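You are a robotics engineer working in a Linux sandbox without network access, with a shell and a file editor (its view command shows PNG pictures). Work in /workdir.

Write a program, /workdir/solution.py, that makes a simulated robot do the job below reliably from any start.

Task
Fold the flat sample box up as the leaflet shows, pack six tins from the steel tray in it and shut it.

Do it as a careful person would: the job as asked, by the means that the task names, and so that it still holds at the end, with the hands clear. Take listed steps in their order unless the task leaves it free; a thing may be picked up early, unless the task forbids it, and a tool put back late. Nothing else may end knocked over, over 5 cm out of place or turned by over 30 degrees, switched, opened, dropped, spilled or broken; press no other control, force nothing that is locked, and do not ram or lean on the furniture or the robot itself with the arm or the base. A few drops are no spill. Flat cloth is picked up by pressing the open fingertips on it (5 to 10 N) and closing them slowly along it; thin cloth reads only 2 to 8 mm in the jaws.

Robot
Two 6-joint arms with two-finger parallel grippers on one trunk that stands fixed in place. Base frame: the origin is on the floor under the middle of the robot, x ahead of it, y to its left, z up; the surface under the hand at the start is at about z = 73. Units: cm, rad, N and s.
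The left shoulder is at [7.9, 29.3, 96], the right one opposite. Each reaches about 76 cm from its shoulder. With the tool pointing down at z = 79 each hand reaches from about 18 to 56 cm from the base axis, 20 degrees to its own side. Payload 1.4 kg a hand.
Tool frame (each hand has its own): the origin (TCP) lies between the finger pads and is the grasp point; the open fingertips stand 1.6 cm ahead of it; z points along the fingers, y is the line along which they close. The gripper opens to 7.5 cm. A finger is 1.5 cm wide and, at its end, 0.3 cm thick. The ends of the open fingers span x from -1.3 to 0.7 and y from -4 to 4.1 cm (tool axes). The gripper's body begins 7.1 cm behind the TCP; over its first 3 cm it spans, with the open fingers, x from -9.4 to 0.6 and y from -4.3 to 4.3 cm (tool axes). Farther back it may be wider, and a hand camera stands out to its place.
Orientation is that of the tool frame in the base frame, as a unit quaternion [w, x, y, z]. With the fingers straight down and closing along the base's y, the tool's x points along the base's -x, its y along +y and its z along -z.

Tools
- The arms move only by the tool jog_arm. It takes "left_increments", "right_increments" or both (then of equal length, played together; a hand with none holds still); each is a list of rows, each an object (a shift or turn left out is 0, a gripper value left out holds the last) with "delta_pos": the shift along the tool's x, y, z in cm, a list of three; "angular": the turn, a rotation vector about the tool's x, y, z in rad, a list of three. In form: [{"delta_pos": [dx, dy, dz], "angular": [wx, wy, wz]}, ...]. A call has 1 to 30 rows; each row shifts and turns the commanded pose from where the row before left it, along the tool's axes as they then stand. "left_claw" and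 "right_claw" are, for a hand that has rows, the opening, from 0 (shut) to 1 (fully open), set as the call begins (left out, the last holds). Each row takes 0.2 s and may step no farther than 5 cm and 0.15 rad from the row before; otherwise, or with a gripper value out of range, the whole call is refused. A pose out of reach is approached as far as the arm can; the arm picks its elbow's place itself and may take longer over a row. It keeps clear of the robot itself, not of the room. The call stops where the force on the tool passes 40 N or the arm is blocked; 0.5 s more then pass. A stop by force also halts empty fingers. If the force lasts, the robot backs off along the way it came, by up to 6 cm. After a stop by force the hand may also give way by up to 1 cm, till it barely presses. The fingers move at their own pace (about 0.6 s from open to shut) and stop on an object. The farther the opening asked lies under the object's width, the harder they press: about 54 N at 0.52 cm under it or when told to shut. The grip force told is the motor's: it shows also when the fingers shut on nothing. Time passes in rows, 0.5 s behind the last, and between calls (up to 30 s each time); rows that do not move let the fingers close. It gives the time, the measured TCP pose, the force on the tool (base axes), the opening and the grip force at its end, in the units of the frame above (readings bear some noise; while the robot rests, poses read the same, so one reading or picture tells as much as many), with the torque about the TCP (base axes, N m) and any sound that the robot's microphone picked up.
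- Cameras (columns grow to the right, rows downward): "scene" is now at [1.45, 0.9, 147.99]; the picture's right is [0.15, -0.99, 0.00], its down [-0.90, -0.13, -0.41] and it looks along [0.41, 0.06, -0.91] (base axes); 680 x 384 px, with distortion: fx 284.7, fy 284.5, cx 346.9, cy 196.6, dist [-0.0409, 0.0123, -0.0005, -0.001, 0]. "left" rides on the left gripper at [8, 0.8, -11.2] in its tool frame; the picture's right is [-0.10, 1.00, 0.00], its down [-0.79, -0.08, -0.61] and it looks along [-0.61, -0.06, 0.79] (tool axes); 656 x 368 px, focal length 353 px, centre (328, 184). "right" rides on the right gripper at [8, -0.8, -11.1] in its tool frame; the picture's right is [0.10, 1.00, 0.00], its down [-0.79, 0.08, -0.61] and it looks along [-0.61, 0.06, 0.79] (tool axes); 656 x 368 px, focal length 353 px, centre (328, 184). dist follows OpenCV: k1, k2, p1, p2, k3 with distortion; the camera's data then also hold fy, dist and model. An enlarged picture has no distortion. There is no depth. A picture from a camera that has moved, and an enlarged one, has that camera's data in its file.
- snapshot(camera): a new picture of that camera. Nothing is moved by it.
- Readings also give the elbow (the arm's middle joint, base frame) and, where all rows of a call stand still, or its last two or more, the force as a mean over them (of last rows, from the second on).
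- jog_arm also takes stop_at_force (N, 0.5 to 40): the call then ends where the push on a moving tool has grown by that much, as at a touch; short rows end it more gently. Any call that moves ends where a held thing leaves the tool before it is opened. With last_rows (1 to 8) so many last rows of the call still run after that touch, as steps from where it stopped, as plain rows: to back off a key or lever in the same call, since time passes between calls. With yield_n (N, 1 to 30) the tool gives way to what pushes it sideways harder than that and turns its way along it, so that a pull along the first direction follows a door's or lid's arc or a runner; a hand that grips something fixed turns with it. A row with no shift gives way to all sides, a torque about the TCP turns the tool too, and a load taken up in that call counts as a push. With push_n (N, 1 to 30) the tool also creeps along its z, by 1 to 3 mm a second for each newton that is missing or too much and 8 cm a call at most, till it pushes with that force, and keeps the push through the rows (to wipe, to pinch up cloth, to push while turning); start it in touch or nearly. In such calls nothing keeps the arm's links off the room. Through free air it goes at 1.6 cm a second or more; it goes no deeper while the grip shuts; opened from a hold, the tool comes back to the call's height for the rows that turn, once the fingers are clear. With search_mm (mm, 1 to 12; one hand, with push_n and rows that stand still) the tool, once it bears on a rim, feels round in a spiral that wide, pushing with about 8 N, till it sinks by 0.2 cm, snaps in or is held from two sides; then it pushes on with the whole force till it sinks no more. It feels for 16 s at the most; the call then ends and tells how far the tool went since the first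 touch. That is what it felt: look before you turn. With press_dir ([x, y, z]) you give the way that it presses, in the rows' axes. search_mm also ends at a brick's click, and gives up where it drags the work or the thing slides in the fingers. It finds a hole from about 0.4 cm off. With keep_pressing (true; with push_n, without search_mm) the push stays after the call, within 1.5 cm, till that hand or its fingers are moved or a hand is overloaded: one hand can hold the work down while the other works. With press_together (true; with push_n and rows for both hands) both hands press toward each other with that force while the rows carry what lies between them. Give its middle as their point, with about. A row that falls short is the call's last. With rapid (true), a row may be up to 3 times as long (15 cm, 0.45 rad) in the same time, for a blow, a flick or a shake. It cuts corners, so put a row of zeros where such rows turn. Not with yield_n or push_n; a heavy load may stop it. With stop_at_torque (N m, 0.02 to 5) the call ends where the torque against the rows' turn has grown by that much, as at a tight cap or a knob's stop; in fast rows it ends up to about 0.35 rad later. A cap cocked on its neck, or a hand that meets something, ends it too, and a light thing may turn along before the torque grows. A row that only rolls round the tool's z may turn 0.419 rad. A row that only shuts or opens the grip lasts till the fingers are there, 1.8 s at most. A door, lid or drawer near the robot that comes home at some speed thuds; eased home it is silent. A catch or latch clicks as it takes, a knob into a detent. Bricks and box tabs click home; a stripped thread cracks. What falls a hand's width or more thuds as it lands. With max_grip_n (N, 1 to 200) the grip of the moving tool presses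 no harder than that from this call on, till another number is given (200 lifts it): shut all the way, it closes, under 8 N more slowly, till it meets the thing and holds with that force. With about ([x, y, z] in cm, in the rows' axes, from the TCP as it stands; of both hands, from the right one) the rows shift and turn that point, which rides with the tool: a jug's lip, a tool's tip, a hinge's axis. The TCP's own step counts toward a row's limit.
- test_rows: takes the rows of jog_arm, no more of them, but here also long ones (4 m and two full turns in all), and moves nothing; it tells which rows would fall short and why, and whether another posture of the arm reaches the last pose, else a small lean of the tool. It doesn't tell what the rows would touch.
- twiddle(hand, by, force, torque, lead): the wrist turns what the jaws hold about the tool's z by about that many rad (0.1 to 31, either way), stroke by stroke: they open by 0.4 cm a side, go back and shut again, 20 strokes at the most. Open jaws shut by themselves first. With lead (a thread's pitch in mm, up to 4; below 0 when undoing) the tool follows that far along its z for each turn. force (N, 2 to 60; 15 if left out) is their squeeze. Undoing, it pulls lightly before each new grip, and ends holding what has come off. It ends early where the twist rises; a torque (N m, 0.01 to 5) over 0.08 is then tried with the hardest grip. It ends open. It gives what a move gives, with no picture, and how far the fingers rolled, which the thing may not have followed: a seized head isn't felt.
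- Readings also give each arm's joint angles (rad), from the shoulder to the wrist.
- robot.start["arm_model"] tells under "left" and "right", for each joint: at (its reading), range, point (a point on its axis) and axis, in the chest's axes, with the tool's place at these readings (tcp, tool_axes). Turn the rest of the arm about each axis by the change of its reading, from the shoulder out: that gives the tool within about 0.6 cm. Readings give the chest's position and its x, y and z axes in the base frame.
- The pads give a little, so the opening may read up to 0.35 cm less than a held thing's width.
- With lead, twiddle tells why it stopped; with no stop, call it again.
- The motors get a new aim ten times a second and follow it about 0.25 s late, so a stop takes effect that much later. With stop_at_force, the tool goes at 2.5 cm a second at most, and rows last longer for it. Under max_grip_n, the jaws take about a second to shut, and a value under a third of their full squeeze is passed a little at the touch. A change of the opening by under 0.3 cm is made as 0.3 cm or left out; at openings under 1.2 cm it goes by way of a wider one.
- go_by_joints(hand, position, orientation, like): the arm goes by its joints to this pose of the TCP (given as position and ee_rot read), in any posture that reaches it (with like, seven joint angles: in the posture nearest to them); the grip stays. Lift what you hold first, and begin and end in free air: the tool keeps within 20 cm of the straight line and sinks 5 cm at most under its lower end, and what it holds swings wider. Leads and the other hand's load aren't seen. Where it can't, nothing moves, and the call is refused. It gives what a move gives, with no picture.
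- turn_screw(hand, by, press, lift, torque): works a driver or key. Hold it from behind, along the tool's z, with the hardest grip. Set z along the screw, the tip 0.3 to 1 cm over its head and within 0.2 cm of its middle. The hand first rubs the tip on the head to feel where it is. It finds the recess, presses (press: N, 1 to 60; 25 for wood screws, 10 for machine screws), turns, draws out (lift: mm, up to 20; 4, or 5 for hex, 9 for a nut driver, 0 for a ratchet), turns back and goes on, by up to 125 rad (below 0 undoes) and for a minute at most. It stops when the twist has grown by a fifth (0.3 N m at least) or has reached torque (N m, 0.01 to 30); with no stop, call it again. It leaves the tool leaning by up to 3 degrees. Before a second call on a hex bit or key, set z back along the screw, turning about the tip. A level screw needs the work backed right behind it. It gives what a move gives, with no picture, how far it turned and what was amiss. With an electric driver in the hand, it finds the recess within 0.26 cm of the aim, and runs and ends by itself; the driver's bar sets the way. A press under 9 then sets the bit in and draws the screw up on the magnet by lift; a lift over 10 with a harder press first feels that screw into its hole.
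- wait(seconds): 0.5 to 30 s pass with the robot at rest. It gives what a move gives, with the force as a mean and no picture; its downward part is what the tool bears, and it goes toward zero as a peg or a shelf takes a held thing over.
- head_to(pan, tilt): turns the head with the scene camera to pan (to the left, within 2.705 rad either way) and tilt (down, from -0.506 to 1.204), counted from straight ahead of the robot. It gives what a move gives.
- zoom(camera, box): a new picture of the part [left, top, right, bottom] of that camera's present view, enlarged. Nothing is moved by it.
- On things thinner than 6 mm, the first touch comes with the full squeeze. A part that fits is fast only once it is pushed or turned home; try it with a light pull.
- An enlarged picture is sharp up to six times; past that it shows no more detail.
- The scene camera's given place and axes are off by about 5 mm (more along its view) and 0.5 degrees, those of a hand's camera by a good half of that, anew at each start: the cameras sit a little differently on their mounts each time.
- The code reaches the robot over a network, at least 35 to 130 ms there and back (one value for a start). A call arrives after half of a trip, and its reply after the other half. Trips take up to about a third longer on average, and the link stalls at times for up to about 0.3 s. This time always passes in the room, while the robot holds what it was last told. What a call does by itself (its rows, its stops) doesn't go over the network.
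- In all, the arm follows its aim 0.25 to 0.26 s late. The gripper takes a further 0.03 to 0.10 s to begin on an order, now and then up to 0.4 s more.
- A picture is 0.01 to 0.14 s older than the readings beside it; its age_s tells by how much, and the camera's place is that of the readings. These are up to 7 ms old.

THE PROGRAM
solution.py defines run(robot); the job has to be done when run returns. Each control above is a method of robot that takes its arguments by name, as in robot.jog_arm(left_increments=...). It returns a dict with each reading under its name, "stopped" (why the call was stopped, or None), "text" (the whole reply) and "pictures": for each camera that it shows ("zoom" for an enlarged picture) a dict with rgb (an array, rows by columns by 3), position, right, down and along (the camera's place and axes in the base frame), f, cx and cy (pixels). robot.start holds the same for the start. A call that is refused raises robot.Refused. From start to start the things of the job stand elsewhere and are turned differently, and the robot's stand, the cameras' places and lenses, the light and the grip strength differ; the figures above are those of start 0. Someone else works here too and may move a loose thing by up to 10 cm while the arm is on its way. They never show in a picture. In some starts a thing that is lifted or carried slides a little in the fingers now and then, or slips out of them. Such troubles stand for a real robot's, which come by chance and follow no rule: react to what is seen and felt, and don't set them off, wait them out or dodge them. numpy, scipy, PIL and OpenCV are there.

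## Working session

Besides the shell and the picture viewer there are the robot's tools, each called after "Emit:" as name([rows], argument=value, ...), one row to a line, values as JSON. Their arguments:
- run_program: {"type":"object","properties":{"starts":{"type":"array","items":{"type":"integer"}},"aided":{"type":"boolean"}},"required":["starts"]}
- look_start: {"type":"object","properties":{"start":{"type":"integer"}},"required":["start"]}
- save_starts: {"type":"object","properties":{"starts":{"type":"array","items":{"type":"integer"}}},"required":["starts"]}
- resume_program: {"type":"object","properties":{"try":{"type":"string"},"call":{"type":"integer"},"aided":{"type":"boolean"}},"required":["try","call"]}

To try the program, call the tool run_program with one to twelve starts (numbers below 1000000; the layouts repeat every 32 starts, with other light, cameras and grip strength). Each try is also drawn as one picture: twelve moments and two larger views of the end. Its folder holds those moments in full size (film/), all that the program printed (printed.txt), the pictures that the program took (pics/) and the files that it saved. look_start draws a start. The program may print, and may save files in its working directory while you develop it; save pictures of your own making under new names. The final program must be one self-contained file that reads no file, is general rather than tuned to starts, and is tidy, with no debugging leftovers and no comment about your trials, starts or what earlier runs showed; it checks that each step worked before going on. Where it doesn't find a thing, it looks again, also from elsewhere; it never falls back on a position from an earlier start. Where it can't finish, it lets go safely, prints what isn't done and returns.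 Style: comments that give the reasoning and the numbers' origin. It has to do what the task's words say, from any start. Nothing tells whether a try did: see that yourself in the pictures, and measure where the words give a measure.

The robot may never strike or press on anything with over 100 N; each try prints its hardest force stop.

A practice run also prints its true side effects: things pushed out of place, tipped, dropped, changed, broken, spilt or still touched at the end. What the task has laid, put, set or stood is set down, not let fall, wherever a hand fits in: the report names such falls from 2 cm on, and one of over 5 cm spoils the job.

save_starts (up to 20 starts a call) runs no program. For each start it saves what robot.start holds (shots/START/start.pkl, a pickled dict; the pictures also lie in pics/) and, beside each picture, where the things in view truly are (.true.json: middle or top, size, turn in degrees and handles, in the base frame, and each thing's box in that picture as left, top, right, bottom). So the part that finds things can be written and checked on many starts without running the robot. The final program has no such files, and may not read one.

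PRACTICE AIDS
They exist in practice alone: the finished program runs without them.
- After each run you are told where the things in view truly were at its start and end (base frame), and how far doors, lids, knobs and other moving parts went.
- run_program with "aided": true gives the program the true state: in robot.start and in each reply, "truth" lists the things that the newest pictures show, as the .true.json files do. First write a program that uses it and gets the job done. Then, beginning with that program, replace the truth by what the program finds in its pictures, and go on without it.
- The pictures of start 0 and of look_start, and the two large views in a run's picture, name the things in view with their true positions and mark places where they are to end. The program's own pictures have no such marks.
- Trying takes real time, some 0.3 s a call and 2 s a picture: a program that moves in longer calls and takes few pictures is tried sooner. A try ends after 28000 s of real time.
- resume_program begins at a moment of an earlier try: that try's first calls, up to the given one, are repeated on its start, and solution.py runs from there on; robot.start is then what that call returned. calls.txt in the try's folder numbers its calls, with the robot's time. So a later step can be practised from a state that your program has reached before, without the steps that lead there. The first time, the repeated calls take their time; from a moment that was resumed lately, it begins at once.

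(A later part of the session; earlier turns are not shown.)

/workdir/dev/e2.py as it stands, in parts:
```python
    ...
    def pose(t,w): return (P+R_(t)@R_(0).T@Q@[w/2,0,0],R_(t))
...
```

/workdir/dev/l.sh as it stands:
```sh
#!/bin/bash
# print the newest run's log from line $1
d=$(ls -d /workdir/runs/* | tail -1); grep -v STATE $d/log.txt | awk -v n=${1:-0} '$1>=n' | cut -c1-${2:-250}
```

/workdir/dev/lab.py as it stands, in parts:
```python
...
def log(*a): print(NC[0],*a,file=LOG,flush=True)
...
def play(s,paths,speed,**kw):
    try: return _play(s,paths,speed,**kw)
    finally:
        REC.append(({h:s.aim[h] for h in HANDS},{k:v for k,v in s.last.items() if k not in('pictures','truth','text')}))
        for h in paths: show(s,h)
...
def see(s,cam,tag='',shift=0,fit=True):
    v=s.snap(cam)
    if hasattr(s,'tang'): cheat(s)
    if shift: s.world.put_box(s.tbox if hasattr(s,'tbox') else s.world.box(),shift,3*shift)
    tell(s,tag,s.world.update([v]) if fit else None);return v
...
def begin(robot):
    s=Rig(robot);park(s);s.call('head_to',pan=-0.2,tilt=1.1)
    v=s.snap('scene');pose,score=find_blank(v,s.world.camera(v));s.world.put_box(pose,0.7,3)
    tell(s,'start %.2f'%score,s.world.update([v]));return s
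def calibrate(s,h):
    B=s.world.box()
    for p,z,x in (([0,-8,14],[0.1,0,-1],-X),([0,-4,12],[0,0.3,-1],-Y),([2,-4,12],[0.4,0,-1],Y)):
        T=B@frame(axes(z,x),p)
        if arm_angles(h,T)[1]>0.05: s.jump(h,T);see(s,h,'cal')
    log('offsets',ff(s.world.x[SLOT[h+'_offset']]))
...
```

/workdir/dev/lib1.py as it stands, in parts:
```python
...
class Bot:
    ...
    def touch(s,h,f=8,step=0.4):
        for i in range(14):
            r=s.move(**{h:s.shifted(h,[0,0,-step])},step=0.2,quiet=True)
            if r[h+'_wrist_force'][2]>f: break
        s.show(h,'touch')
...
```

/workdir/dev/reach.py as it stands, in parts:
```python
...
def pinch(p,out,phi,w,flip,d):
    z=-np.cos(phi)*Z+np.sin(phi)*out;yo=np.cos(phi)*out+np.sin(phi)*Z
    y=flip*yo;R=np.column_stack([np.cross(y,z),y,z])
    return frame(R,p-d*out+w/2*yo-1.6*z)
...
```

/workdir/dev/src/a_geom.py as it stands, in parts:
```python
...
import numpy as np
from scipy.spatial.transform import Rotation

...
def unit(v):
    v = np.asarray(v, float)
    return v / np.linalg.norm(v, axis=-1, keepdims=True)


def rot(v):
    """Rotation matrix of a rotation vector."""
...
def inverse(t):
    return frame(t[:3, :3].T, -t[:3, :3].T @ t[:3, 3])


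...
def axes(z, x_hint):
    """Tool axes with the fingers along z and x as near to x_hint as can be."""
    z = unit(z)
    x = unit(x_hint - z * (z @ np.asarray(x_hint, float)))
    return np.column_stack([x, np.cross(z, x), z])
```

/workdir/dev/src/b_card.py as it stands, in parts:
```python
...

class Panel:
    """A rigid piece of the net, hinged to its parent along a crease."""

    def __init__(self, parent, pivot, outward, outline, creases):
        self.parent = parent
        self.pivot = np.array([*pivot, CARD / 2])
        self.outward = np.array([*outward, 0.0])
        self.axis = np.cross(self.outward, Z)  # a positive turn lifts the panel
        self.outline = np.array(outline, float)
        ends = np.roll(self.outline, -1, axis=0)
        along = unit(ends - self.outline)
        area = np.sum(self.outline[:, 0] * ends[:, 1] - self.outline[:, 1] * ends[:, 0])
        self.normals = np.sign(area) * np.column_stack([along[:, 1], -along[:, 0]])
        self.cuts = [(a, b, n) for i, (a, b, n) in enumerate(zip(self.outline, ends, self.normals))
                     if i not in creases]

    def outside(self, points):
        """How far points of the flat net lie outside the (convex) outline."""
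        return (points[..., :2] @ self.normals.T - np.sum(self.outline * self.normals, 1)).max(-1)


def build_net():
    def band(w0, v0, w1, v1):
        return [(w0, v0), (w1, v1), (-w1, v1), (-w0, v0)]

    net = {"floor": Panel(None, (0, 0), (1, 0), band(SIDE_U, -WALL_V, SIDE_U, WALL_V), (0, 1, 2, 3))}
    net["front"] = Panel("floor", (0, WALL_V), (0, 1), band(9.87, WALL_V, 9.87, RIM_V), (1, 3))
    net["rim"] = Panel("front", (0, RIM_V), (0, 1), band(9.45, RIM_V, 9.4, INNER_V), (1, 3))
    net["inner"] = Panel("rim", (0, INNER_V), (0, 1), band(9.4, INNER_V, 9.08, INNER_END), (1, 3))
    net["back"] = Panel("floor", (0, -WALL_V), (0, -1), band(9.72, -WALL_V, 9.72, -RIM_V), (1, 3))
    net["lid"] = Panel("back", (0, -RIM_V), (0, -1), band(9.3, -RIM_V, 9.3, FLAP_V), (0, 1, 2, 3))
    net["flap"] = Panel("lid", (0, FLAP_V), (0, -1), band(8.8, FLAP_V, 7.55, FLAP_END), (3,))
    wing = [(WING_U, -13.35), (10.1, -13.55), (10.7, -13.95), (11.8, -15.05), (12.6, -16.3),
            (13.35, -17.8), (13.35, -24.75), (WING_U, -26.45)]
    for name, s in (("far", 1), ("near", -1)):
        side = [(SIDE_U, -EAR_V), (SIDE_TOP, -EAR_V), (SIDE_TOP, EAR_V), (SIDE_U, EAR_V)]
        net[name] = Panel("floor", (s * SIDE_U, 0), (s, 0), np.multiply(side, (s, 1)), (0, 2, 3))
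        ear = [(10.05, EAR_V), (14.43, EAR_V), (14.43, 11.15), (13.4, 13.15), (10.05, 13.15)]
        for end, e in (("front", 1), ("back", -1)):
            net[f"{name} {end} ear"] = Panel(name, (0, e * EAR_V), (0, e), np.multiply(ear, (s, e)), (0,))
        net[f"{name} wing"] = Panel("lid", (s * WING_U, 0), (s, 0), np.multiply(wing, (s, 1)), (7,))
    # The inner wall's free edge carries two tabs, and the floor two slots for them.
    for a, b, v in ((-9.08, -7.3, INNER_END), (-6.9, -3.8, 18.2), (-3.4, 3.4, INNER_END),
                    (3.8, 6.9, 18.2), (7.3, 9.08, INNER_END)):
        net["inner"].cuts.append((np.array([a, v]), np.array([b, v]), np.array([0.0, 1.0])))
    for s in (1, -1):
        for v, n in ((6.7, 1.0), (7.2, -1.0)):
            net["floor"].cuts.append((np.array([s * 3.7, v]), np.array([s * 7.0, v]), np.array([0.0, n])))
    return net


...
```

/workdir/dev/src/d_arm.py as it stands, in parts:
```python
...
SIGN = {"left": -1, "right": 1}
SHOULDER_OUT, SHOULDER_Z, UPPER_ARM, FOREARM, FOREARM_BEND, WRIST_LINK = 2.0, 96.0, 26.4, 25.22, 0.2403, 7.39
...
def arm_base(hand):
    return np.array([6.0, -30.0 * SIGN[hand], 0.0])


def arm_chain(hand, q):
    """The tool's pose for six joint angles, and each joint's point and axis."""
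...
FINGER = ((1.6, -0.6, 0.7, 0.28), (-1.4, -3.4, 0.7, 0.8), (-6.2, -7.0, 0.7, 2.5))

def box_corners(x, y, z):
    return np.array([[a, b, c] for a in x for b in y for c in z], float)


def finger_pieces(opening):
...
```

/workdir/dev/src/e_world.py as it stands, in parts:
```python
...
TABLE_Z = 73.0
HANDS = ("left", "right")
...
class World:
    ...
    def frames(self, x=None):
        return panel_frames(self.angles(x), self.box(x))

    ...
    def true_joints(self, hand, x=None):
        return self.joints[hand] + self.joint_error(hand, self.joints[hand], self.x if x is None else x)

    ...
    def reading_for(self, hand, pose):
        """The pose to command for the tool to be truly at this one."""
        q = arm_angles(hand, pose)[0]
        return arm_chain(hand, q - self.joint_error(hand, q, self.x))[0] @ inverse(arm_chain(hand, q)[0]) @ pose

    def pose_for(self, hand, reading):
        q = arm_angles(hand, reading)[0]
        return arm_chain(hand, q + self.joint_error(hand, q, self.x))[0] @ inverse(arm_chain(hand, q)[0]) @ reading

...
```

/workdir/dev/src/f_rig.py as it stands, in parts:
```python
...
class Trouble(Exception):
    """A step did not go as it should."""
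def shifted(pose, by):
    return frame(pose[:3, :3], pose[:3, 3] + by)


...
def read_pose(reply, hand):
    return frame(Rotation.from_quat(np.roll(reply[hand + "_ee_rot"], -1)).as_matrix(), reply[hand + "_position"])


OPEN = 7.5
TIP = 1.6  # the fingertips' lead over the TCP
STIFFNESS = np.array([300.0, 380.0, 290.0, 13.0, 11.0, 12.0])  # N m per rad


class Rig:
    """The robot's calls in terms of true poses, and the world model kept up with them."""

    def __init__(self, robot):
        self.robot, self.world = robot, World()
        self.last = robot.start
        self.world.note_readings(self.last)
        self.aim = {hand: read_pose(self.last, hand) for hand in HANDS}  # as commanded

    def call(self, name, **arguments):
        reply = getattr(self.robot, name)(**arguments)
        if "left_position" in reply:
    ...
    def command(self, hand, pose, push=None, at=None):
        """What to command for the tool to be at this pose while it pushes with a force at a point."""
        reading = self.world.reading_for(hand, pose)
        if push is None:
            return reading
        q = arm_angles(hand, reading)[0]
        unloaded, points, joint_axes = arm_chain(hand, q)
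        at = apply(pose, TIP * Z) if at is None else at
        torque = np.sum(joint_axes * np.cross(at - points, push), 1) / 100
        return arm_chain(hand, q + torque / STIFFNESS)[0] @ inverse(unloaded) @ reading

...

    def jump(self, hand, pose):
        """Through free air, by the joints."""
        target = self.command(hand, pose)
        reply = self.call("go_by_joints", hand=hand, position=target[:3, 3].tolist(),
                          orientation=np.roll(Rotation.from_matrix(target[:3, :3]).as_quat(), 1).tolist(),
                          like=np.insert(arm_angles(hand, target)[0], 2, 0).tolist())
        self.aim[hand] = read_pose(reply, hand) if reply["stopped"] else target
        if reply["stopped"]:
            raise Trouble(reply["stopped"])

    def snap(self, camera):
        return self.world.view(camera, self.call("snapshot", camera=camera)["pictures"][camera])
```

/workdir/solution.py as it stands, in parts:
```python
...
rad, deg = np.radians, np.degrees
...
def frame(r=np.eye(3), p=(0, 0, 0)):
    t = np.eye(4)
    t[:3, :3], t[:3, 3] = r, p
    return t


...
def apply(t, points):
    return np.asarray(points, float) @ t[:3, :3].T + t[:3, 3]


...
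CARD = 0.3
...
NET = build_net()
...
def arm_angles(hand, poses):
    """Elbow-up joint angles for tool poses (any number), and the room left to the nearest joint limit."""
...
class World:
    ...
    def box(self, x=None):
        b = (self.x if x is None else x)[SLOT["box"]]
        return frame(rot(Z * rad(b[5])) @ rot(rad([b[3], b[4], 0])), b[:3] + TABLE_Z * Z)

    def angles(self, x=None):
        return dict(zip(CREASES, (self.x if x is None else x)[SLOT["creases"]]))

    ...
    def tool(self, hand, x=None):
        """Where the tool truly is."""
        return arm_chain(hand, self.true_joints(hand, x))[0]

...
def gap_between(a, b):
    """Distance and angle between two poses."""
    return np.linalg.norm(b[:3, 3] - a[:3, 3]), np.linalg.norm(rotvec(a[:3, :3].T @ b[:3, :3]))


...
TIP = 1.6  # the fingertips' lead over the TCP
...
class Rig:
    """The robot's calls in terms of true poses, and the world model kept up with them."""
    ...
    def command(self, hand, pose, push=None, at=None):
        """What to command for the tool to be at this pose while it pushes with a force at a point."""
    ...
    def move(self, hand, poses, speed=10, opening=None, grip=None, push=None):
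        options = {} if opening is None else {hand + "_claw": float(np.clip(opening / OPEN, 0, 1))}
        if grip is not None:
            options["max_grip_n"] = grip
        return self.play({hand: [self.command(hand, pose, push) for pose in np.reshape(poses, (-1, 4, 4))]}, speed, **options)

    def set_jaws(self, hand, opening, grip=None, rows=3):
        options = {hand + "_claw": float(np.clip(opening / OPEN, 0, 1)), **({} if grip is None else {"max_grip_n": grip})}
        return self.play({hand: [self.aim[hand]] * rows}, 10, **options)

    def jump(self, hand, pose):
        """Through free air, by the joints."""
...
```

```bash
cd /workdir
cat > dev/pinch.py <<'E'
def pinch_pose(B,name,along,d,phi,w,flip,up=0.0):
    P=NET[name];out=P.outward;phi=rad(phi)
    z=-np.cos(phi)*Z+np.sin(phi)*out;yo=np.cos(phi)*out+np.sin(phi)*Z;y=flip*yo
    anchor=P.pivot+along*P.axis-d*out+(CARD/2+up)*Z
    return B@frame(np.column_stack([np.cross(y,z),y,z]),anchor+w/2*yo-TIP*z),apply(B,anchor)
def cycle(s,h,name,L,along=0,goal=175):
    w=s.world;a0=w.angles()[name]
    flat=a0<4
    reach=L*np.cos(rad(a0))
    d=min(7.5-reach-(0.4 if flat else 0.6),L+0.9)
    if reach<0: d=min(d,L+.9)
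    p0=-1.5 if flat else 2
    hh=L*np.sin(rad(a0))
    p1=24 if flat else 38 if a0<55 else 32
    N=20 if flat else 14
    flip=max((1,-1),key=lambda f:min(arm_angles(h,pinch_pose(w.box(),name,along,d,p,7,f)[0])[1] for p in (0,p1)))
    pp=lambda phi,wd,up=0:pinch_pose(w.box(),name,along,d,phi,wd,flip,up)
    def cmd(phi,wd,n):
        T,a=pp(phi,wd);return s.command(h,T,-n*Z,a)
    log('CYCLE',name,'a0 %.0f d %.1f'%(a0,d))
    T=pp(p0,7.5,hh+1.5)[0]
    if gap_between(T,w.tool(h))[0]>8 or gap_between(T,w.tool(h))[1]>1: s.jump(h,pp(p0,7.5,hh+5)[0])
    s.move(h,T,opening=7.5);see(s,h,'near')
    s.move(h,[pp(p0,7.5,hh+1)[0],pp(p0,7.5,0.6)[0]],speed=6)
    s.play({h:[cmd(p0,7.5,N)]},3)
    s.set_jaws(h,reach+d-1.2,grip=18 if flat else 14,rows=3)
    def stick(phi):
        sn=min((hh+.1+d*np.sin(rad(phi)))/L,0.85);return d*np.cos(rad(phi))+L*np.sqrt(1-sn*sn),phi+deg(np.arcsin(sn))
    ph=np.linspace(p0,p1,5)[1:]
    wd,a=stick(p1)
    s.play({h:[cmd(p,stick(p)[0],N) for p in ph]},8,**{h+'_claw':(wd-1)/7.5});see(s,h,'tilted, expect %.0f w %.1f'%(a,wd),fit=False)
    phi=p1
    if a-p1>45:
        wd=d*np.cos(rad(p1))+0.15
        s.play({h:[cmd(p1,wd,N)]},3,**{h+'_claw':(wd-.2)/7.5});see(s,h,'closed, expect %.0f w %.1f'%(90+p1,wd),fit=False)
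        r=d*np.sin(rad(p1))
        if r>2.2:
            top=goal if d>L+.3 else 160
            for a in np.linspace(90+p1,top,4)[1:]:
                T=r*np.array([np.cos(rad(a)),np.sin(rad(a))])+.15*np.array([np.sin(rad(a)),-np.cos(rad(a))])+[d,-.15]
                phi,wd=deg(np.arctan2(T[1],T[0])),np.hypot(*T)
                s.play({h:[cmd(phi,wd,N+6)]},5,**{h+'_claw':(wd-.3)/7.5},max_grip_n=20);see(s,h,'roll, expect %.0f w %.1f phi %.0f'%(a,wd,phi),fit=False)
    s.play({h:[cmd(min(phi,15),7.5,5),cmd(5,7.5,0)]},8,**{h+'_claw':1})
    s.move(h,pp(2,7.5,L+1.5)[0]);see(s,h,'free',0.5)
E
cat > dev/e9.py <<'E'
exec_pinch=None
def main(robot,S):
    s=begin(robot);S.append(s);h='right';w=s.world
    calibrate(s,h)
    for i in range(6):
        cycle(s,h,'far',4.97)
        if w.angles()['far']>86: break
E
cat > dev/mk.sh <<'E'
#!/bin/bash
# experiment build: dev/mk.sh pinch e9
cd /workdir; cat dev/src/*.py dev/lab.py $(for e in "$@"; do echo dev/$e.py; done) > solution.py; python3 -c "import ast;ast.parse(open('solution.py').read())"
E
dev/mk.sh pinch e9
```

```text
(no output)
```

Emit:
run_program(starts=[10], aided=true)

```text
start 10: the program ran to its end; ended at 85 s after 70 calls; force stops 0; side effects: none; picture: runs/024_start10/film.png
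truly, at the start (base frame, cm): flat sample box middle [38.3, -23.4, 73.1], turned -177.0 degrees; tin middle [41.4, 8.4, 74.5], turned 61.0 degrees; flat sample box inside top [38.3, -23.5, 73.3], turned -177.0 degrees; tin middle [51.5, 12.2, 74.5], turned 38.0 degrees; tin middle [37.7, 18.5, 74.5], turned 130.0 degrees; tin middle [48.3, 5.3, 74.5], turned 15.0 degrees; tin middle [44.6, 15.3, 74.5], turned 84.0 degrees; tin middle [34.5, 11.6, 74.5], turned 107.0 degrees; flat sample box front wall middle [37.8, -13.3, 73.1], turned to -0.0 degrees (shut 90.0, open 0.0); flat sample box wall top middle [37.7, -10.5, 73.1], turned to -0.0 degrees (shut 90.0, open 0.0); flat sample box inner wall middle [37.5, -7.7, 73.1], turned to -0.0 degrees (shut 90.0, open 0.0); flat sample box right front ear middle [25.7, -13.8, 73.1], turned to -0.0 degrees (shut 90.0, open 0.0); flat sample box right side middle [26.2, -24.0, 73.1], turned to 0.0 degrees (shut 90.0, open 0.0); flat sample box left front ear middle [49.9, -12.5, 73.1], turned to -0.0 degrees (shut 90.0, open 0.0); flat sample box left side middle [50.4, -22.8, 73.1], turned to 0.0 degrees (shut 90.0, open 0.0); flat sample box back wall middle [38.8, -33.5, 73.1], turned to -0.0 degrees (shut 90.0, open 0.0)
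truly, at the end (base frame, cm): flat sample box middle [31.4, -25.3, 73.1], turned -171.0 degrees; tin middle [41.4, 8.4, 74.5], turned 61.0 degrees; flat sample box inside top [31.5, -25.5, 73.3], turned -171.0 degrees; tin middle [51.5, 12.2, 74.5], turned 38.0 degrees; tin middle [37.7, 18.5, 74.5], turned 130.0 degrees; tin middle [48.3, 5.3, 74.5], turned 15.0 degrees; tin middle [44.6, 15.3, 74.5], turned 84.0 degrees; tin middle [34.5, 11.6, 74.5], turned 107.0 degrees; flat sample box left side middle [43.2, -23.5, 74.1], turned to 21.9 degrees (shut 90.0, open 0.0); flat sample box left front ear middle [41.7, -13.4, 74.1], turned to -0.0 degrees (shut 90.0, open 0.0); flat sample box left back ear middle [44.7, -33.5, 74.1], turned to 0.0 degrees (shut 90.0, open 0.0); flat sample box front wall middle [29.9, -15.3, 73.2], turned to 0.3 degrees (shut 90.0, open 0.0); flat sample box back wall middle [32.9, -35.3, 73.2], turned to 0.0 degrees (shut 90.0, open 0.0); flat sample box wall top middle [29.5, -12.6, 73.2], turned to -0.0 degrees (shut 90.0, open 0.0); flat sample box inner wall middle [29.1, -9.8, 73.2], turned to -0.0 degrees (shut 90.0, open 0.0); flat sample box left lid wing middle [45.4, -43.5, 73.2], turned to 0.2 degrees (shut 90.0, open 0.0)
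truly, parts that move: flat sample box front wall turns from 90 (shut) to 0 (open) degrees: -0 at the start, -0 to 0.4 on the way, 0.3 at the end; flat sample box wall top turns from 90 (shut) to 0 (open) degrees: -0 at the start, -0 to -0 on the way, -0 at the end; flat sample box inner wall turns from 90 (shut) to 0 (open) degrees: -0 at the start, -0 to -0 on the way, -0 at the end; flat sample box right front ear turns from 90 (shut) to 0 (open) degrees: -0 at the start, -0 to -0 on the way, -0 at the end; flat sample box right side turns from 90 (shut) to 0 (open) degrees: 0 at the start, 0 to 0 on the way, 0 at the end; flat sample box left front ear turns from 90 (shut) to 0 (open) degrees: -0 at the start, -0 to -0 on the way, -0 at the end; flat sample box left side turns from 90 (shut) to 0 (open) degrees: 0 at the start, 0 to 45.4 on the way, 21.9 at the end; flat sample box back wall turns from 90 (shut) to 0 (open) degrees: -0 at the start, -0 to 0.1 on the way, 0 at the end
```

```bash
cd /workdir; dev/l.sh 10 | grep -v "^[0-9]* r tip.* w 7.4" | sed 's/box .*true/true/'
```

```text
12 LOOK near True 49/57 true 38.3,-23.4,3.0 {}
15 r tip 11.2,0.4,0.0 z -0.03,0.02,-1.00 e -0.9,-0.9,1.2 F 0,1,19 M -0.09,0.77,-0.11 w 6.85 14
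16 r tip 10.5,0.4,1.5 z 0.41,0.03,-0.91 e 3.3,-0.2,2.1 F 2,1,15 M -0.09,0.36,-0.19 w 6.14 5
17 LOOK tilted, expect 35 w 6.8 None  true 38.3,-23.4,3.0 {'far': (36, 36.3)}
20 LOOK free True 67/82 true 38.0,-23.5,3.0 {'far': (13, 12.9)}
20 CYCLE far a0 13 d 2.1
22 LOOK near True 50/58 true 38.0,-23.5,3.0 {'far': (14, 12.9)}
25 r tip 11.4,0.3,0.3 z 0.04,0.02,-1.00 e -0.1,-0.5,0.8 F 3,1,14 M -0.13,0.56,-0.06 w 5.82 6
26 r tip 9.8,0.6,1.8 z 0.61,0.04,-0.79 e 3.4,0.5,2.5 F 5,1,8 M -0.02,0.02,-0.02 w 4.83 0
27 LOOK tilted, expect 69 w 5.9 None  true 36.9,-23.7,4.0 {'far': (14, 14.0)}
30 LOOK free True 64/80 true 36.8,-23.8,4.0 {'far': (14, 14.0)}
30 CYCLE far a0 14 d 2.1
32 LOOK near True 46/58 true 36.8,-23.8,4.0 {'far': (14, 14.0)}
35 r tip 11.4,0.4,0.3 z 0.04,0.02,-1.00 e 0.0,-0.4,0.8 F -1,-1,12 M 0.01,0.35,-0.01 w 5.76 5
36 r tip 9.9,0.6,1.8 z 0.61,0.03,-0.79 e 3.4,0.5,2.4 F 4,-1,9 M -0.00,0.08,0.02 w 4.93 0
37 LOOK tilted, expect 69 w 5.9 None  true 35.6,-24.0,5.0 {'far': (14, 14.3)}
40 LOOK free True 66/81 true 35.5,-24.1,5.0 {'far': (14, 14.3)}
40 CYCLE far a0 14 d 2.1
42 LOOK near True 42/58 true 35.5,-24.1,5.0 {'far': (14, 14.3)}
45 r tip 11.3,0.4,0.4 z 0.04,0.02,-1.00 e -0.1,-0.4,0.8 F -3,-0,12 M 0.01,0.36,-0.03 w 5.86 6
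46 r tip 9.9,0.7,1.9 z 0.61,0.04,-0.79 e 3.4,0.5,2.5 F 4,-0,7 M -0.05,0.02,-0.06 w 4.9 0
47 LOOK tilted, expect 70 w 5.9 None  true 34.3,-24.3,6.0 {'far': (14, 14.9)}
50 LOOK free True 66/84 true 34.2,-24.4,6.0 {'far': (15, 14.9)}
50 CYCLE far a0 15 d 2.1
52 LOOK near True 45/62 true 34.2,-24.4,6.0 {'far': (15, 14.9)}
55 r tip 11.5,0.4,0.3 z 0.04,0.02,-1.00 e 0.0,-0.4,0.7 F -3,-0,13 M -0.04,0.37,-0.09 w 5.7 5
56 r tip 9.8,0.7,1.8 z 0.61,0.04,-0.79 e 3.4,0.4,2.5 F 4,1,7 M -0.03,0.06,-0.06 w 4.93 0
57 LOOK tilted, expect 70 w 5.9 None  true 33.0,-24.7,7.0 {'far': (17, 16.7)}
60 LOOK free True 66/84 true 33.0,-24.8,7.0 {'far': (17, 16.7)}
60 CYCLE far a0 17 d 2.1
62 LOOK near True 48/65 true 33.0,-24.8,7.0 {'far': (17, 16.7)}
65 r tip 11.4,0.5,0.4 z 0.04,0.02,-1.00 e 0.0,-0.4,0.7 F -3,0,14 M 0.01,0.30,-0.02 w 5.82 5
66 r tip 9.7,0.7,1.8 z 0.61,0.04,-0.79 e 3.4,0.4,2.4 F 3,-0,8 M 0.02,0.08,0.05 w 4.67 3
67 LOOK tilted, expect 73 w 5.7 None  true 31.5,-25.3,9.0 {'far': (45, 45.3)}
70 LOOK free True 70/84 true 31.4,-25.3,9.0 {'far': (22, 21.9)}
```

```bash
cd /workdir; python3 - <<'E'
s=open('dev/src/f_rig.py').read()
s=s.replace("""        reading = self.world.reading_for(hand, pose)
        if push is None:
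            return reading
""","""        if push is None:
            return self.world.reading_for(hand, pose)
        reading = self.world.reading_for(hand, shifted(pose, GIVE * push))
""").replace("# N m per rad\n","# N m per rad\nGIVE = 0.018  # cm per N that pads and gears give, unseen by the readings\n")
open('dev/src/f_rig.py','w').write(s)
s=open('dev/pinch.py').read()
s=s.replace("p1=24 if flat else 38 if a0<55 else 32","p1=30 if flat else 42 if a0<30 else 38 if a0<55 else 32").replace("N=20 if flat else 14","N=25 if a0<30 else 20")
s=s.replace("s.set_jaws(h,reach+d-1.2,grip=18 if flat else 14,rows=3)","s.set_jaws(h,reach+d-1.2,grip=16 if flat else 10,rows=3)")
s=s.replace("(wd-1)/7.5","max(0,wd-2.5)/7.5").replace("N+6","N+4")
s=s.replace("s.play({h:[cmd(min(phi,15),7.5,5),cmd(5,7.5,0)]},8,**{h+'_claw':1})","s.play({h:[cmd(phi,wd,3)]},15);s.move(h,[pp(phi,7.5,0.5)[0],pp(min(phi,15),7.5,1.5)[0]],opening=7.5)")
open('dev/pinch.py','w').write(s)
E
dev/mk.sh pinch e9
```

```text
(no output)
```

Emit:
run_program(starts=[10], aided=true)

```text
start 10: the program crashed; ended at 88 s after 72 calls; force stops 1, the hardest at 42 N; side effects: sample box is still touched; sample box left side is still touched; picture: runs/025_start10/film.png
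truly, at the start (base frame, cm): flat sample box middle [38.3, -23.4, 73.1], turned -177.0 degrees; tin middle [41.4, 8.4, 74.5], turned 61.0 degrees; flat sample box inside top [38.3, -23.5, 73.3], turned -177.0 degrees; tin middle [51.5, 12.2, 74.5], turned 38.0 degrees; tin middle [37.7, 18.5, 74.5], turned 130.0 degrees; tin middle [48.3, 5.3, 74.5], turned 15.0 degrees; tin middle [44.6, 15.3, 74.5], turned 84.0 degrees; tin middle [34.5, 11.6, 74.5], turned 107.0 degrees; flat sample box front wall middle [37.8, -13.3, 73.1], turned to -0.0 degrees (shut 90.0, open 0.0); flat sample box wall top middle [37.7, -10.5, 73.1], turned to -0.0 degrees (shut 90.0, open 0.0); flat sample box inner wall middle [37.5, -7.7, 73.1], turned to -0.0 degrees (shut 90.0, open 0.0); flat sample box right front ear middle [25.7, -13.8, 73.1], turned to -0.0 degrees (shut 90.0, open 0.0); flat sample box right side middle [26.2, -24.0, 73.1], turned to 0.0 degrees (shut 90.0, open 0.0); flat sample box left front ear middle [49.9, -12.5, 73.1], turned to -0.0 degrees (shut 90.0, open 0.0); flat sample box left side middle [50.4, -22.8, 73.1], turned to 0.0 degrees (shut 90.0, open 0.0); flat sample box back wall middle [38.8, -33.5, 73.1], turned to -0.0 degrees (shut 90.0, open 0.0)
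truly, at the end (base frame, cm): flat sample box middle [33.7, -24.6, 73.1], turned -174.0 degrees; tin middle [41.4, 8.4, 74.5], turned 61.0 degrees; flat sample box inside top [33.8, -24.8, 73.3], turned -174.0 degrees; tin middle [51.5, 12.2, 74.5], turned 38.0 degrees; tin middle [37.7, 18.5, 74.5], turned 130.0 degrees; tin middle [48.3, 5.3, 74.5], turned 15.0 degrees; tin middle [44.6, 15.3, 74.5], turned 84.0 degrees; tin middle [34.5, 11.6, 74.5], turned 107.0 degrees; flat sample box left side middle [42.3, -23.7, 75.4], turned to 115.2 degrees (shut 90.0, open 0.0); flat sample box left front ear middle [41.2, -13.5, 75.4], turned to -0.4 degrees (shut 90.0, open 0.0); flat sample box left back ear middle [43.4, -33.7, 75.4], turned to -0.6 degrees (shut 90.0, open 0.0); flat sample box front wall middle [32.7, -14.5, 73.2], turned to 0.1 degrees (shut 90.0, open 0.0); flat sample box back wall middle [34.8, -34.7, 73.1], turned to 0.0 degrees (shut 90.0, open 0.0); flat sample box wall top middle [32.4, -11.8, 73.2], turned to -0.0 degrees (shut 90.0, open 0.0); flat sample box inner wall middle [32.1, -9.1, 73.2], turned to -0.0 degrees (shut 90.0, open 0.0); flat sample box right side middle [21.7, -25.9, 73.2], turned to 0.1 degrees (shut 90.0, open 0.0)
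truly, parts that move: flat sample box front wall turns from 90 (shut) to 0 (open) degrees: -0 at the start, -0 to 0.4 on the way, 0.1 at the end; flat sample box wall top turns from 90 (shut) to 0 (open) degrees: -0 at the start, -0 to -0 on the way, -0 at the end; flat sample box inner wall turns from 90 (shut) to 0 (open) degrees: -0 at the start, -0 to -0 on the way, -0 at the end; flat sample box right front ear turns from 90 (shut) to 0 (open) degrees: -0 at the start, -0 to -0 on the way, -0 at the end; flat sample box right side turns from 90 (shut) to 0 (open) degrees: 0 at the start, 0 to 0.1 on the way, 0.1 at the end; flat sample box left front ear turns from 90 (shut) to 0 (open) degrees: -0 at the start, -13.1 to -0 on the way, -0.4 at the end; flat sample box left side turns from 90 (shut) to 0 (open) degrees: 0 at the start, 0 to 140.7 on the way, 115.2 at the end; flat sample box back wall turns from 90 (shut) to 0 (open) degrees: -0 at the start, -0 to 0.2 on the way, 0 at the end
Traceback (most recent call last):
  File "solution.py", line 770, in run
    try: main(robot,S)
         ~~~~^^^^^^^^^
  File "solution.py", line 822, in main
    cycle(s,h,'far',4.97)
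    ~~~~~^^^^^^^^^^^^^^^^
  File "solution.py", line 807, in cycle
    s.play({h:[cmd(p1,wd,N)]},3,**{h+'_claw':(wd-.2)/7.5});see(s,h,'closed, expect %.0f w %.1f'%(90+p1,wd),fit=False)
    ~~~~~~^^^^^^^^^^^^^^^^^^^^^^^^^^^^^^^^^^^^^^^^^^^^^^^^
  File "solution.py", line 731, in play
    try: return _play(s,paths,speed,**kw)
                ~~~~~^^^^^^^^^^^^^^^^^^^^
  File "solution.py", line 685, in play
    raise Trouble(reply["stopped"] or "a pose was out of reach")
<run_path>.Trouble: stopped in row 3 (right hand): the force on the tool passed its limit at 42 N (the readings are from after the stop); the commanded pose is now the measured one
```

```bash
cd /workdir; dev/l.sh 10 | grep -v "^[0-9]* r tip.* w 7.4" | sed 's/box .*true/true/'
```

```text
12 LOOK near True 48/56 true 38.3,-23.4,3.0 {}
15 r tip 11.1,0.3,-0.2 z -0.03,0.01,-1.00 e -1.1,-1.2,1.8 F -2,0,29 M -0.09,0.58,0.01 w 6.85 13
16 r tip 9.9,0.4,1.1 z 0.48,0.03,-0.87 e 4.8,-0.1,3.1 F -2,1,25 M -0.05,0.28,-0.10 w 4.8 0
17 LOOK tilted, expect 44 w 6.7 None  true 38.0,-23.4,3.0 {'far': (18, 17.5)}
18 r tip 9.7,0.0,1.7 z 0.48,0.01,-0.88 e -0.1,-0.0,0.2 F -2,-0,-0 M -0.05,-0.08,0.05 w 4.13 0
21 LOOK free True 69/85 true 37.8,-23.5,3.0 {'far': (18, 17.5)}
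21 CYCLE far a0 18 d 2.2
23 LOOK near True 48/63 true 37.8,-23.5,3.0 {'far': (18, 17.5)}
26 r tip 10.7,0.2,-0.1 z 0.02,0.01,-1.00 e -0.7,-1.3,1.5 F 1,1,28 M -0.11,1.15,-0.05 w 6.82 11
27 r tip 9.1,0.3,1.2 z 0.65,0.02,-0.76 e 6.3,0.2,4.6 F 3,1,22 M 0.03,0.06,-0.11 w 5.12 6
28 LOOK tilted, expect 81 w 5.5 None  true 37.5,-23.5,4.0 {'far': (71, 71.1)}
29 r tip 10.0,0.2,2.3 z 0.68,0.01,-0.73 e 1.1,0.1,0.9 F -2,-0,5 M 0.06,0.14,0.03 w 4.16 8
32 LOOK free True 72/85 true 36.1,-23.9,5.0 {'far': (36, 35.4)}
32 CYCLE far a0 36 d 2.9
34 LOOK near True 50/77 true 36.1,-23.9,5.0 {'far': (36, 35.4)}
37 r tip 9.7,0.2,0.0 z 0.01,0.01,-1.00 e -1.0,-1.0,1.1 F -0,1,24 M -0.09,0.88,-0.07 w 5.86 4
38 r tip 7.5,0.3,0.6 z 0.58,0.01,-0.82 e 3.9,0.1,2.8 F -5,1,26 M 0.09,0.38,0.02 w 2.5 0
39 LOOK tilted, expect 96 w 4.9 None  true 36.1,-23.9,5.0 {'far': (124, 123.5)}
40 r tip 7.1,0.2,0.2 z 0.60,0.02,-0.80 e 4.7,0.1,3.3 F -5,2,31 M 0.09,0.35,-0.10 w 2.18 0
41 LOOK closed, expect 128 w 2.4 None  true 36.1,-23.9,5.0 {'far': (129, 128.9)}
42 r tip 8.0,0.3,1.3 z 0.63,0.01,-0.77 e 1.0,0.2,0.9 F 1,-0,3 M 0.06,-0.05,-0.06 w 2.24 2
45 LOOK free True 74/93 true 35.9,-24.0,5.0 {'far': (69, 68.9)}
45 CYCLE far a0 69 d 5.1
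47 LOOK near True 60/85 true 35.9,-24.0,5.0 {'far': (69, 68.9)}
50 r tip 7.4,0.3,0.0 z 0.00,0.02,-1.00 e -1.1,-0.9,1.0 F 2,2,24 M -0.08,0.89,-0.07 w 5.73 1
51 r tip 6.1,0.3,0.9 z 0.48,0.02,-0.88 e 2.9,-0.1,1.9 F -7,3,29 M 0.00,0.79,-0.08 w 4.42 0
52 LOOK tilted, expect 90 w 7.0 None  true 36.0,-24.0,5.0 {'far': (123, 122.6)}
53 r tip 5.6,0.3,0.7 z 0.50,0.02,-0.87 e 3.9,-0.0,2.5 F -8,3,36 M 0.08,0.77,-0.14 w 4.38 0
54 LOOK closed, expect 122 w 4.5 None  true 36.0,-24.0,5.0 {'far': (123, 123.0)}
55 r tip 5.3,0.4,0.4 z 0.47,0.01,-0.88 e 4.7,-0.2,2.7 F -4,5,32 M -0.10,0.49,-0.18 w 3.58 4
56 LOOK roll, expect 135 w 3.8 phi 30 None  true 36.0,-24.0,5.0 {'far': (137, 137.2), 'far front ear': (-5, -4.9), 'far back ear': (-5, -4.9)}
57 r tip 5.8,0.4,0.4 z 0.44,0.02,-0.90 e 5.0,-0.2,2.6 F -2,1,24 M -0.07,-0.21,-0.09 w 3.01 4
58 LOOK roll, expect 147 w 3.3 phi 26 None  true 36.0,-24.0,5.0 {'far': (140, 140.3), 'far front ear': (-12, -11.9), 'far back ear': (-12, -11.9)}
59 r tip 6.6,0.4,0.5 z 0.36,0.02,-0.93 e 4.8,-0.4,2.2 F -0,0,20 M -0.12,-0.37,-0.08 w 2.59 5
60 LOOK roll, expect 160 w 2.8 phi 19 None  true 36.0,-24.0,5.0 {'far': (140, 140.7), 'far front ear': (-13, -13.1), 'far back ear': (-13, -13.1)}
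61 r tip 7.0,0.3,1.1 z 0.37,0.01,-0.93 e 1.6,0.2,0.7 F 2,1,-1 M 0.06,0.11,-0.04 w 2.53 1
64 LOOK free True 47/67 true 33.7,-24.5,6.0 {'far': (80, 79.7)}
64 CYCLE far a0 80 d 5.9
66 LOOK near True 74/83 true 33.7,-24.5,6.0 {'far': (80, 79.7)}
69 r tip 6.9,0.3,0.1 z 0.01,0.01,-1.00 e -0.9,-1.0,0.8 F -3,3,28 M -0.08,0.61,-0.01 w 5.95 12
70 r tip 5.7,0.3,1.1 z 0.48,0.02,-0.88 e 2.8,-0.2,1.8 F -5,3,29 M 0.01,0.82,-0.06 w 5.09 0
71 LOOK tilted, expect 90 w 7.6 None  true 33.8,-24.5,6.0 {'far': (120, 120.2)}
72 TEXT ['stopped in row 3 (right hand): the force on the tool passed its limit at 42 N (the readings are from after the stop); the commanded pose is now the measured one']
72 r tip 6.5,0.3,1.9 z 0.55,0.01,-0.83 e 0.0,0.0,0.0 F -4,1,7 M 0.02,0.04,-0.05 w 5.12 0
```

```bash
cd /workdir
python3 - <<'E'
s=open('dev/src/b_card.py').read()
old=s[s.index('class Panel:'):s.index('def build_net')]
new='''class Slab:
    """A convex outline between two heights."""

    def __init__(self, outline, low, high):
        self.outline, self.low, self.high = np.array(outline, float), low, high
        self.ends = np.roll(self.outline, -1, axis=0)
        along = unit(self.ends - self.outline)
        area = np.sum(self.outline[:, 0] * self.ends[:, 1] - self.outline[:, 1] * self.ends[:, 0])
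        self.normals = np.sign(area) * np.column_stack([along[:, 1], -along[:, 0]])
        self.offsets = np.sum(self.outline * self.normals, 1)

    def outside(self, points):
        """How far points lie outside the outline."""
        return (points[..., :2] @ self.normals.T - self.offsets).max(-1)

    def distance(self, points):
        side, over = self.outside(points), np.maximum(self.low - points[..., 2], points[..., 2] - self.high)
        return np.where((side > 0) & (over > 0), np.hypot(side, over), np.maximum(side, over))


class Panel(Slab):
    """A rigid piece of the net, hinged to its parent along a crease."""

    def __init__(self, parent, pivot, outward, outline, creases):
        super().__init__(outline, 0, CARD)
        self.parent = parent
        self.pivot = np.array([*pivot, CARD / 2])
        self.outward = np.array([*outward, 0.0])
        self.axis = np.cross(self.outward, Z)  # a positive turn lifts the panel
        self.cuts = [cut for i, cut in enumerate(zip(self.outline, self.ends, self.normals)) if i not in creases]


'''
open('dev/src/b_card.py','w').write(s.replace(old,new))
E
cat > dev/src/e_zroom.py <<'E'


# ---------------------------------------------------------------- keeping clear
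def finger_section(z):
    """A finger's slanted edge (x) and its thickness at this z."""
    zs, slanted, _, thick = np.array(FINGER[::-1]).T
    return np.interp(z, zs, slanted), np.interp(z, zs, thick)


def build_balls():
    """Balls that cover the hand: x, y, z, radius, room to keep, and which jaw carries them (or 0)."""
    balls = []
    for z in (1.45, 0.9, 0.3, -0.4, -1.2, -2.1, -3.1, -4.3, -5.6):
        slanted, thick = finger_section(z)
        radius = thick / 2
        for x in np.linspace(slanted + radius, 0.7 - radius, 2 + int((0.7 - slanted) / max(1.0, thick))):
            balls += [(x, side * radius, z, radius, 0.25 + 0.05 * (1.6 - z), side) for side in (1, -1)]
    balls += [(x, y, -8.3, 1.9, 0.8, 0) for x in (-7.6, -5.3, -3.1, -0.9) for y in (-3, 0, 3)]
    balls += [(-4.4, 0, -12.5, 3.4, 1.2, 0), (-4.4, 0, -16.6, 4.3, 1.5, 0), (8.1, 0, -12.4, 3.5, 1.2, 0),
              (1, 0, -13.5, 1.7, 1.2, 0), (4, 0, -13.5, 1.7, 1.2, 0)]
    return np.array(balls)


HAND_BALLS = build_balls()
LINK_RADII = np.array([6, 6, 6, 6.5, 5.5, 5, 5, 5, 5])
RADII = np.r_[HAND_BALLS[:, 3], LINK_RADII]
KEEP = np.r_[HAND_BALLS[:, 4], np.full(len(LINK_RADII), 1.5)]
ON_FINGER = np.r_[HAND_BALLS[:, 5] != 0, np.zeros(len(LINK_RADII), bool)]
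ON_HAND = np.arange(len(RADII)) < len(HAND_BALLS)
BULKY = RADII > 0.7
ROBOT_BODY = [Slab([(-20, -45), (14, -45), (14, 45), (-20, 45)], 84, 89),  # the plate that carries the arms
              Slab([(-8, -8), (8, -8), (8, 8), (-8, 8)], 0, 160)]  # the trunk and the head's mast


def arm_balls(hand, poses, q, opening):
    """The centres of the balls that cover hand and arm, for any number of poses."""
    local = HAND_BALLS[:, :3] + np.outer(HAND_BALLS[:, 5], Y) * opening / 2
    on_hand = np.einsum("...ij,nj->...ni", poses[..., :3, :3], local) + poses[..., None, :3, 3]
    out = np.stack([np.cos(q[..., 0]), SIGN[hand] * np.sin(q[..., 0]), 0 * q[..., 0]], -1)
    shoulder = arm_base(hand) + SHOULDER_OUT * out + SHOULDER_Z * Z
    lean, slope = q[..., 1:2], q[..., 1:2] + q[..., 2:3] - FOREARM_BEND
    elbow = shoulder + UPPER_ARM * (np.sin(lean) * out + np.cos(lean) * Z)
    wrist = elbow + FOREARM * (np.sin(slope) * out + np.cos(slope) * Z)
    links = [shoulder + t * (elbow - shoulder) for t in (0.25, 0.5, 0.75, 1)] + [elbow + t * (wrist - elbow) for t in np.linspace(0.2, 1, 5)]
    return np.concatenate([on_hand, np.stack(links, -2)], -2)


class Stage:
    """One moment of a move: the jaws' opening, the panels' places, and what the fingers may touch."""

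    def __init__(self, opening, frames, touched=()):
        self.opening, self.frames, self.touched = opening, frames, touched


class Room:
    """The table's front edge and the things that stand about."""

    def __init__(self, edge, things):
        self.edge, self.things = edge, things
        self.table = Slab([(edge, -150), (200, -150), (200, 150), (edge, 150)], 0, TABLE_Z)

    def spare(self, hand, poses, stages, other=None):
        """For each candidate's poses (one per stage): the least room to spare, in cm.

        A twentieth of a radian to a joint's limit counts as a centimetre. Other
        holds the centres of the other arm's balls, in one or more of its poses.
        """
        q, room = arm_angles(hand, poses)
        steady = np.abs(np.diff(q, axis=1)).max((1, 2), initial=0) < 2.5
        spare = np.where(steady, 20 * room.min(1) - 1, -9.0)
        for k, stage in enumerate(stages):
            live = np.flatnonzero(spare > 0)
            balls = arm_balls(hand, poses[live, k], q[live, k], stage.opening)
            gaps = np.where(ON_FINGER & bool(stage.touched), 9, self.table.distance(balls))
            for slab in self.things.values():
                gaps = np.minimum(gaps, slab.distance(balls))
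            for slab in ROBOT_BODY:
                gaps = np.minimum(gaps, np.where(ON_HAND, slab.distance(balls), 99))
            for name, panel in NET.items():
                gap = panel.distance(apply(inverse(stage.frames[name]), balls))
                gaps = np.minimum(gaps, np.where(ON_FINGER & (name in stage.touched), 9, gap))
            spare[live] = np.minimum(spare[live], (gaps - RADII - KEEP).min(1))
            if other is not None and len(live):
                theirs = other.reshape(-1, len(RADII), 3)[:, BULKY]
                apart = cdist(balls[:, BULKY].reshape(-1, 3), theirs.reshape(-1, 3)) - np.tile(RADII[BULKY], len(theirs))
                spare[live] = np.minimum(spare[live], (apart.min(1).reshape(len(live), -1) - RADII[BULKY]).min(1) - 2.5)
        return spare


def leanings(tilts, bearings=12, rolls=12):
    """Tool orientations: each tilt from straight down, toward every bearing, at every roll."""
    down = np.diag([-1.0, 1, -1])
    return np.array([rot(rad(tilt) * np.array([np.cos(b), np.sin(b), 0])) @ rot(Z * roll) @ down
                     for tilt in tilts for b in np.linspace(0, 2 * np.pi, bearings if tilt else 1, endpoint=False)
                     for roll in np.linspace(0, 2 * np.pi, rolls, endpoint=False)])


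def frames_of(turns, places):
    poses = np.zeros(np.broadcast_shapes(turns.shape[:-2], np.shape(places)[:-1]) + (4, 4))
    poses[..., :3, :3], poses[..., :3, 3], poses[..., 3, 3] = turns, places, 1
    return poses


def finger_edges(opening, sides=(1, -1)):
    """Points along the four long edges of the fingers, in the tool frame."""
    z = np.arange(1.6, -6.2, -0.25)
    slanted, thick = finger_section(z)
    return np.vstack([np.column_stack([x, side * (opening / 2 + y), z])
                      for side in sides for x in (slanted, 0 * z + 0.7) for y in (0 * z, thick)])


def touching(turns, place, name, point, face, opening=0.0, sides=(1, -1)):
    """Tool poses with the fingertips at a point of a panel, drawn back till they just touch it.

    Place is the panel's frame, and face is 1 for its upper face and -1 for its underside.
    """
    tip = np.array([0, np.mean(sides) * (opening / 2 + 0.14), TIP])
    edges = np.einsum("ij,cjk,nk->cni", place[:3, :3].T, turns, finger_edges(opening, sides) - tip) + [*point, 0]
    depth = np.where(NET[name].outside(edges) < 0, -face * edges[..., 2], 0).max(1)
    local = np.array([*point, CARD * (face > 0)]) + np.outer(face * depth, Z)
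    return frames_of(turns, apply(place, local) - turns @ tip), depth
E
python3 - <<'E'
s=open('/workdir/dev/src/a_geom.py').read()
s=s.replace("from scipy.spatial.transform","from scipy.spatial.distance import cdist\nfrom scipy.spatial.transform")
open('/workdir/dev/src/a_geom.py','w').write(s)
s=open('/workdir/dev/src/f_rig.py').read()
s=s.replace('''OPEN = 7.5
TIP = 1.6  # the fingertips' lead over the TCP
''','')
a=s.index('    def jump(');b=s.index('    def snap(')
s=s[:a]+'''    def here(self, hand):
        """The true pose at which the tool is meant to rest."""
        return self.world.pose_for(hand, self.aim[hand])

    def balls(self, hand):
        return arm_balls(hand, self.world.tool(hand), self.world.true_joints(hand), self.world.opening[hand])

    def route(self, hand, goal, opening):
        """A clear way through free air: straight in the joints, if need be from and to higher up."""
        start, other = self.here(hand), self.balls(OTHER[hand])
        stage = Stage(max(opening, self.world.opening[hand]), self.world.frames())

        def raised(pose, height):
            """Higher up, and drawn in toward the shoulder as far as the reach demands."""
            inward = unit((arm_base(hand) - pose[:3, 3]) * [1, 1, 0])
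            options = (shifted(pose, height * (Z + share * inward)) for share in (0, 0.3, 0.7, -0.4))
            return next((p for p in options if arm_angles(hand, p)[1] > 0.06), pose)

        ways = [[]] + [[raised(start, a), raised(goal, b)] for a, b in ((0, 6), (6, 0), (6, 6), (12, 6), (6, 12), (12, 12), (20, 20))]
        ways += [[raised(start, a), PARKED[hand], raised(goal, a)] for a in (6, 14)]
        # An end that is a little tight must not rule out every way.
        ends = self.room.spare(hand, np.array([[start], [goal]]), [stage], other)
        for way in ways:
            q = arm_angles(hand, np.array([start, *way, goal]))[0]
            steps = [a + t * (b - a) for a, b in zip(q, q[1:]) for t in np.linspace(0, 1, 2 + int(np.abs(b - a).max() / 0.07))[1:]]
            poses = np.array([arm_chain(hand, step)[0] for step in steps[:-1]] + [goal])
            if self.room.spare(hand, poses[:, None], [stage], other).min() >= min(0.3, ends.min() - 0.15):
                return poses
        return None

    def travel(self, hand, goal, opening=None):
        opening = self.world.opening[hand] if opening is None else opening
        poses = self.route(hand, goal, opening)
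        if poses is None and gap_between(self.here(OTHER[hand]), PARKED[OTHER[hand]])[0] > 3 and OTHER[hand] not in self.busy:
            self.travel(OTHER[hand], PARKED[OTHER[hand]])
            poses = self.route(hand, goal, opening)
        if poses is None:
            raise Trouble(f"no clear way for the {hand} hand")
        self.move(hand, [*poses[:-1][1::2], poses[-1]], speed=22, opening=opening)

'''+s[b:]
s=s.replace("        self.aim = {hand: read_pose(self.last, hand) for hand in HANDS}  # as commanded\n","        self.aim = {hand: read_pose(self.last, hand) for hand in HANDS}  # as commanded\n        self.room = Room(0, {})\n        self.busy = set()  # hands that hold something\n")
s=s.replace("\n\nclass Rig:",'''OTHER = {"left": "right", "right": "left"}
# Where the hands wait: high, and out of the head camera's way.
PARKED = {"left": frame(axes(-Z, [-1, -0.3, 0]), [30, 38, 99]), "right": frame(axes(-Z, -X), [32, -46, 99])}


class Rig:''',1).replace('readings\nOTHER','readings\nOTHER')
open('/workdir/dev/src/f_rig.py','w').write(s)
s=open('/workdir/dev/src/d_arm.py').read()
s=s.replace("\n\n\ndef box_corners","\nTIP, OPEN = 1.6, 7.5  # the fingertips' lead over the TCP, and the widest opening\n\n\ndef box_corners")
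open('/workdir/dev/src/d_arm.py','w').write(s)
E
grep -n "GIVE =" -A6 dev/src/f_rig.py; cat runs/025_start10/calls.txt | head -8
```

```text
27:GIVE = 0.018  # cm per N that pads and gears give, unseen by the readings
28-OTHER = {"left": "right", "right": "left"}
29-# Where the hands wait: high, and out of the head camera's way.
30-PARKED = {"left": frame(axes(-Z, [-1, -0.3, 0]), [30, 38, 99]), "right": frame(axes(-Z, -X), [32, -46, 99])}
31-
32-
33-class Rig:
1 2.2 s jog_arm
2 3.4 s head_to
3 3.5 s snapshot
4 4.8 s go_by_joints
5 4.9 s snapshot
6 6.3 s go_by_joints
7 6.5 s snapshot
8 8.4 s go_by_joints
```

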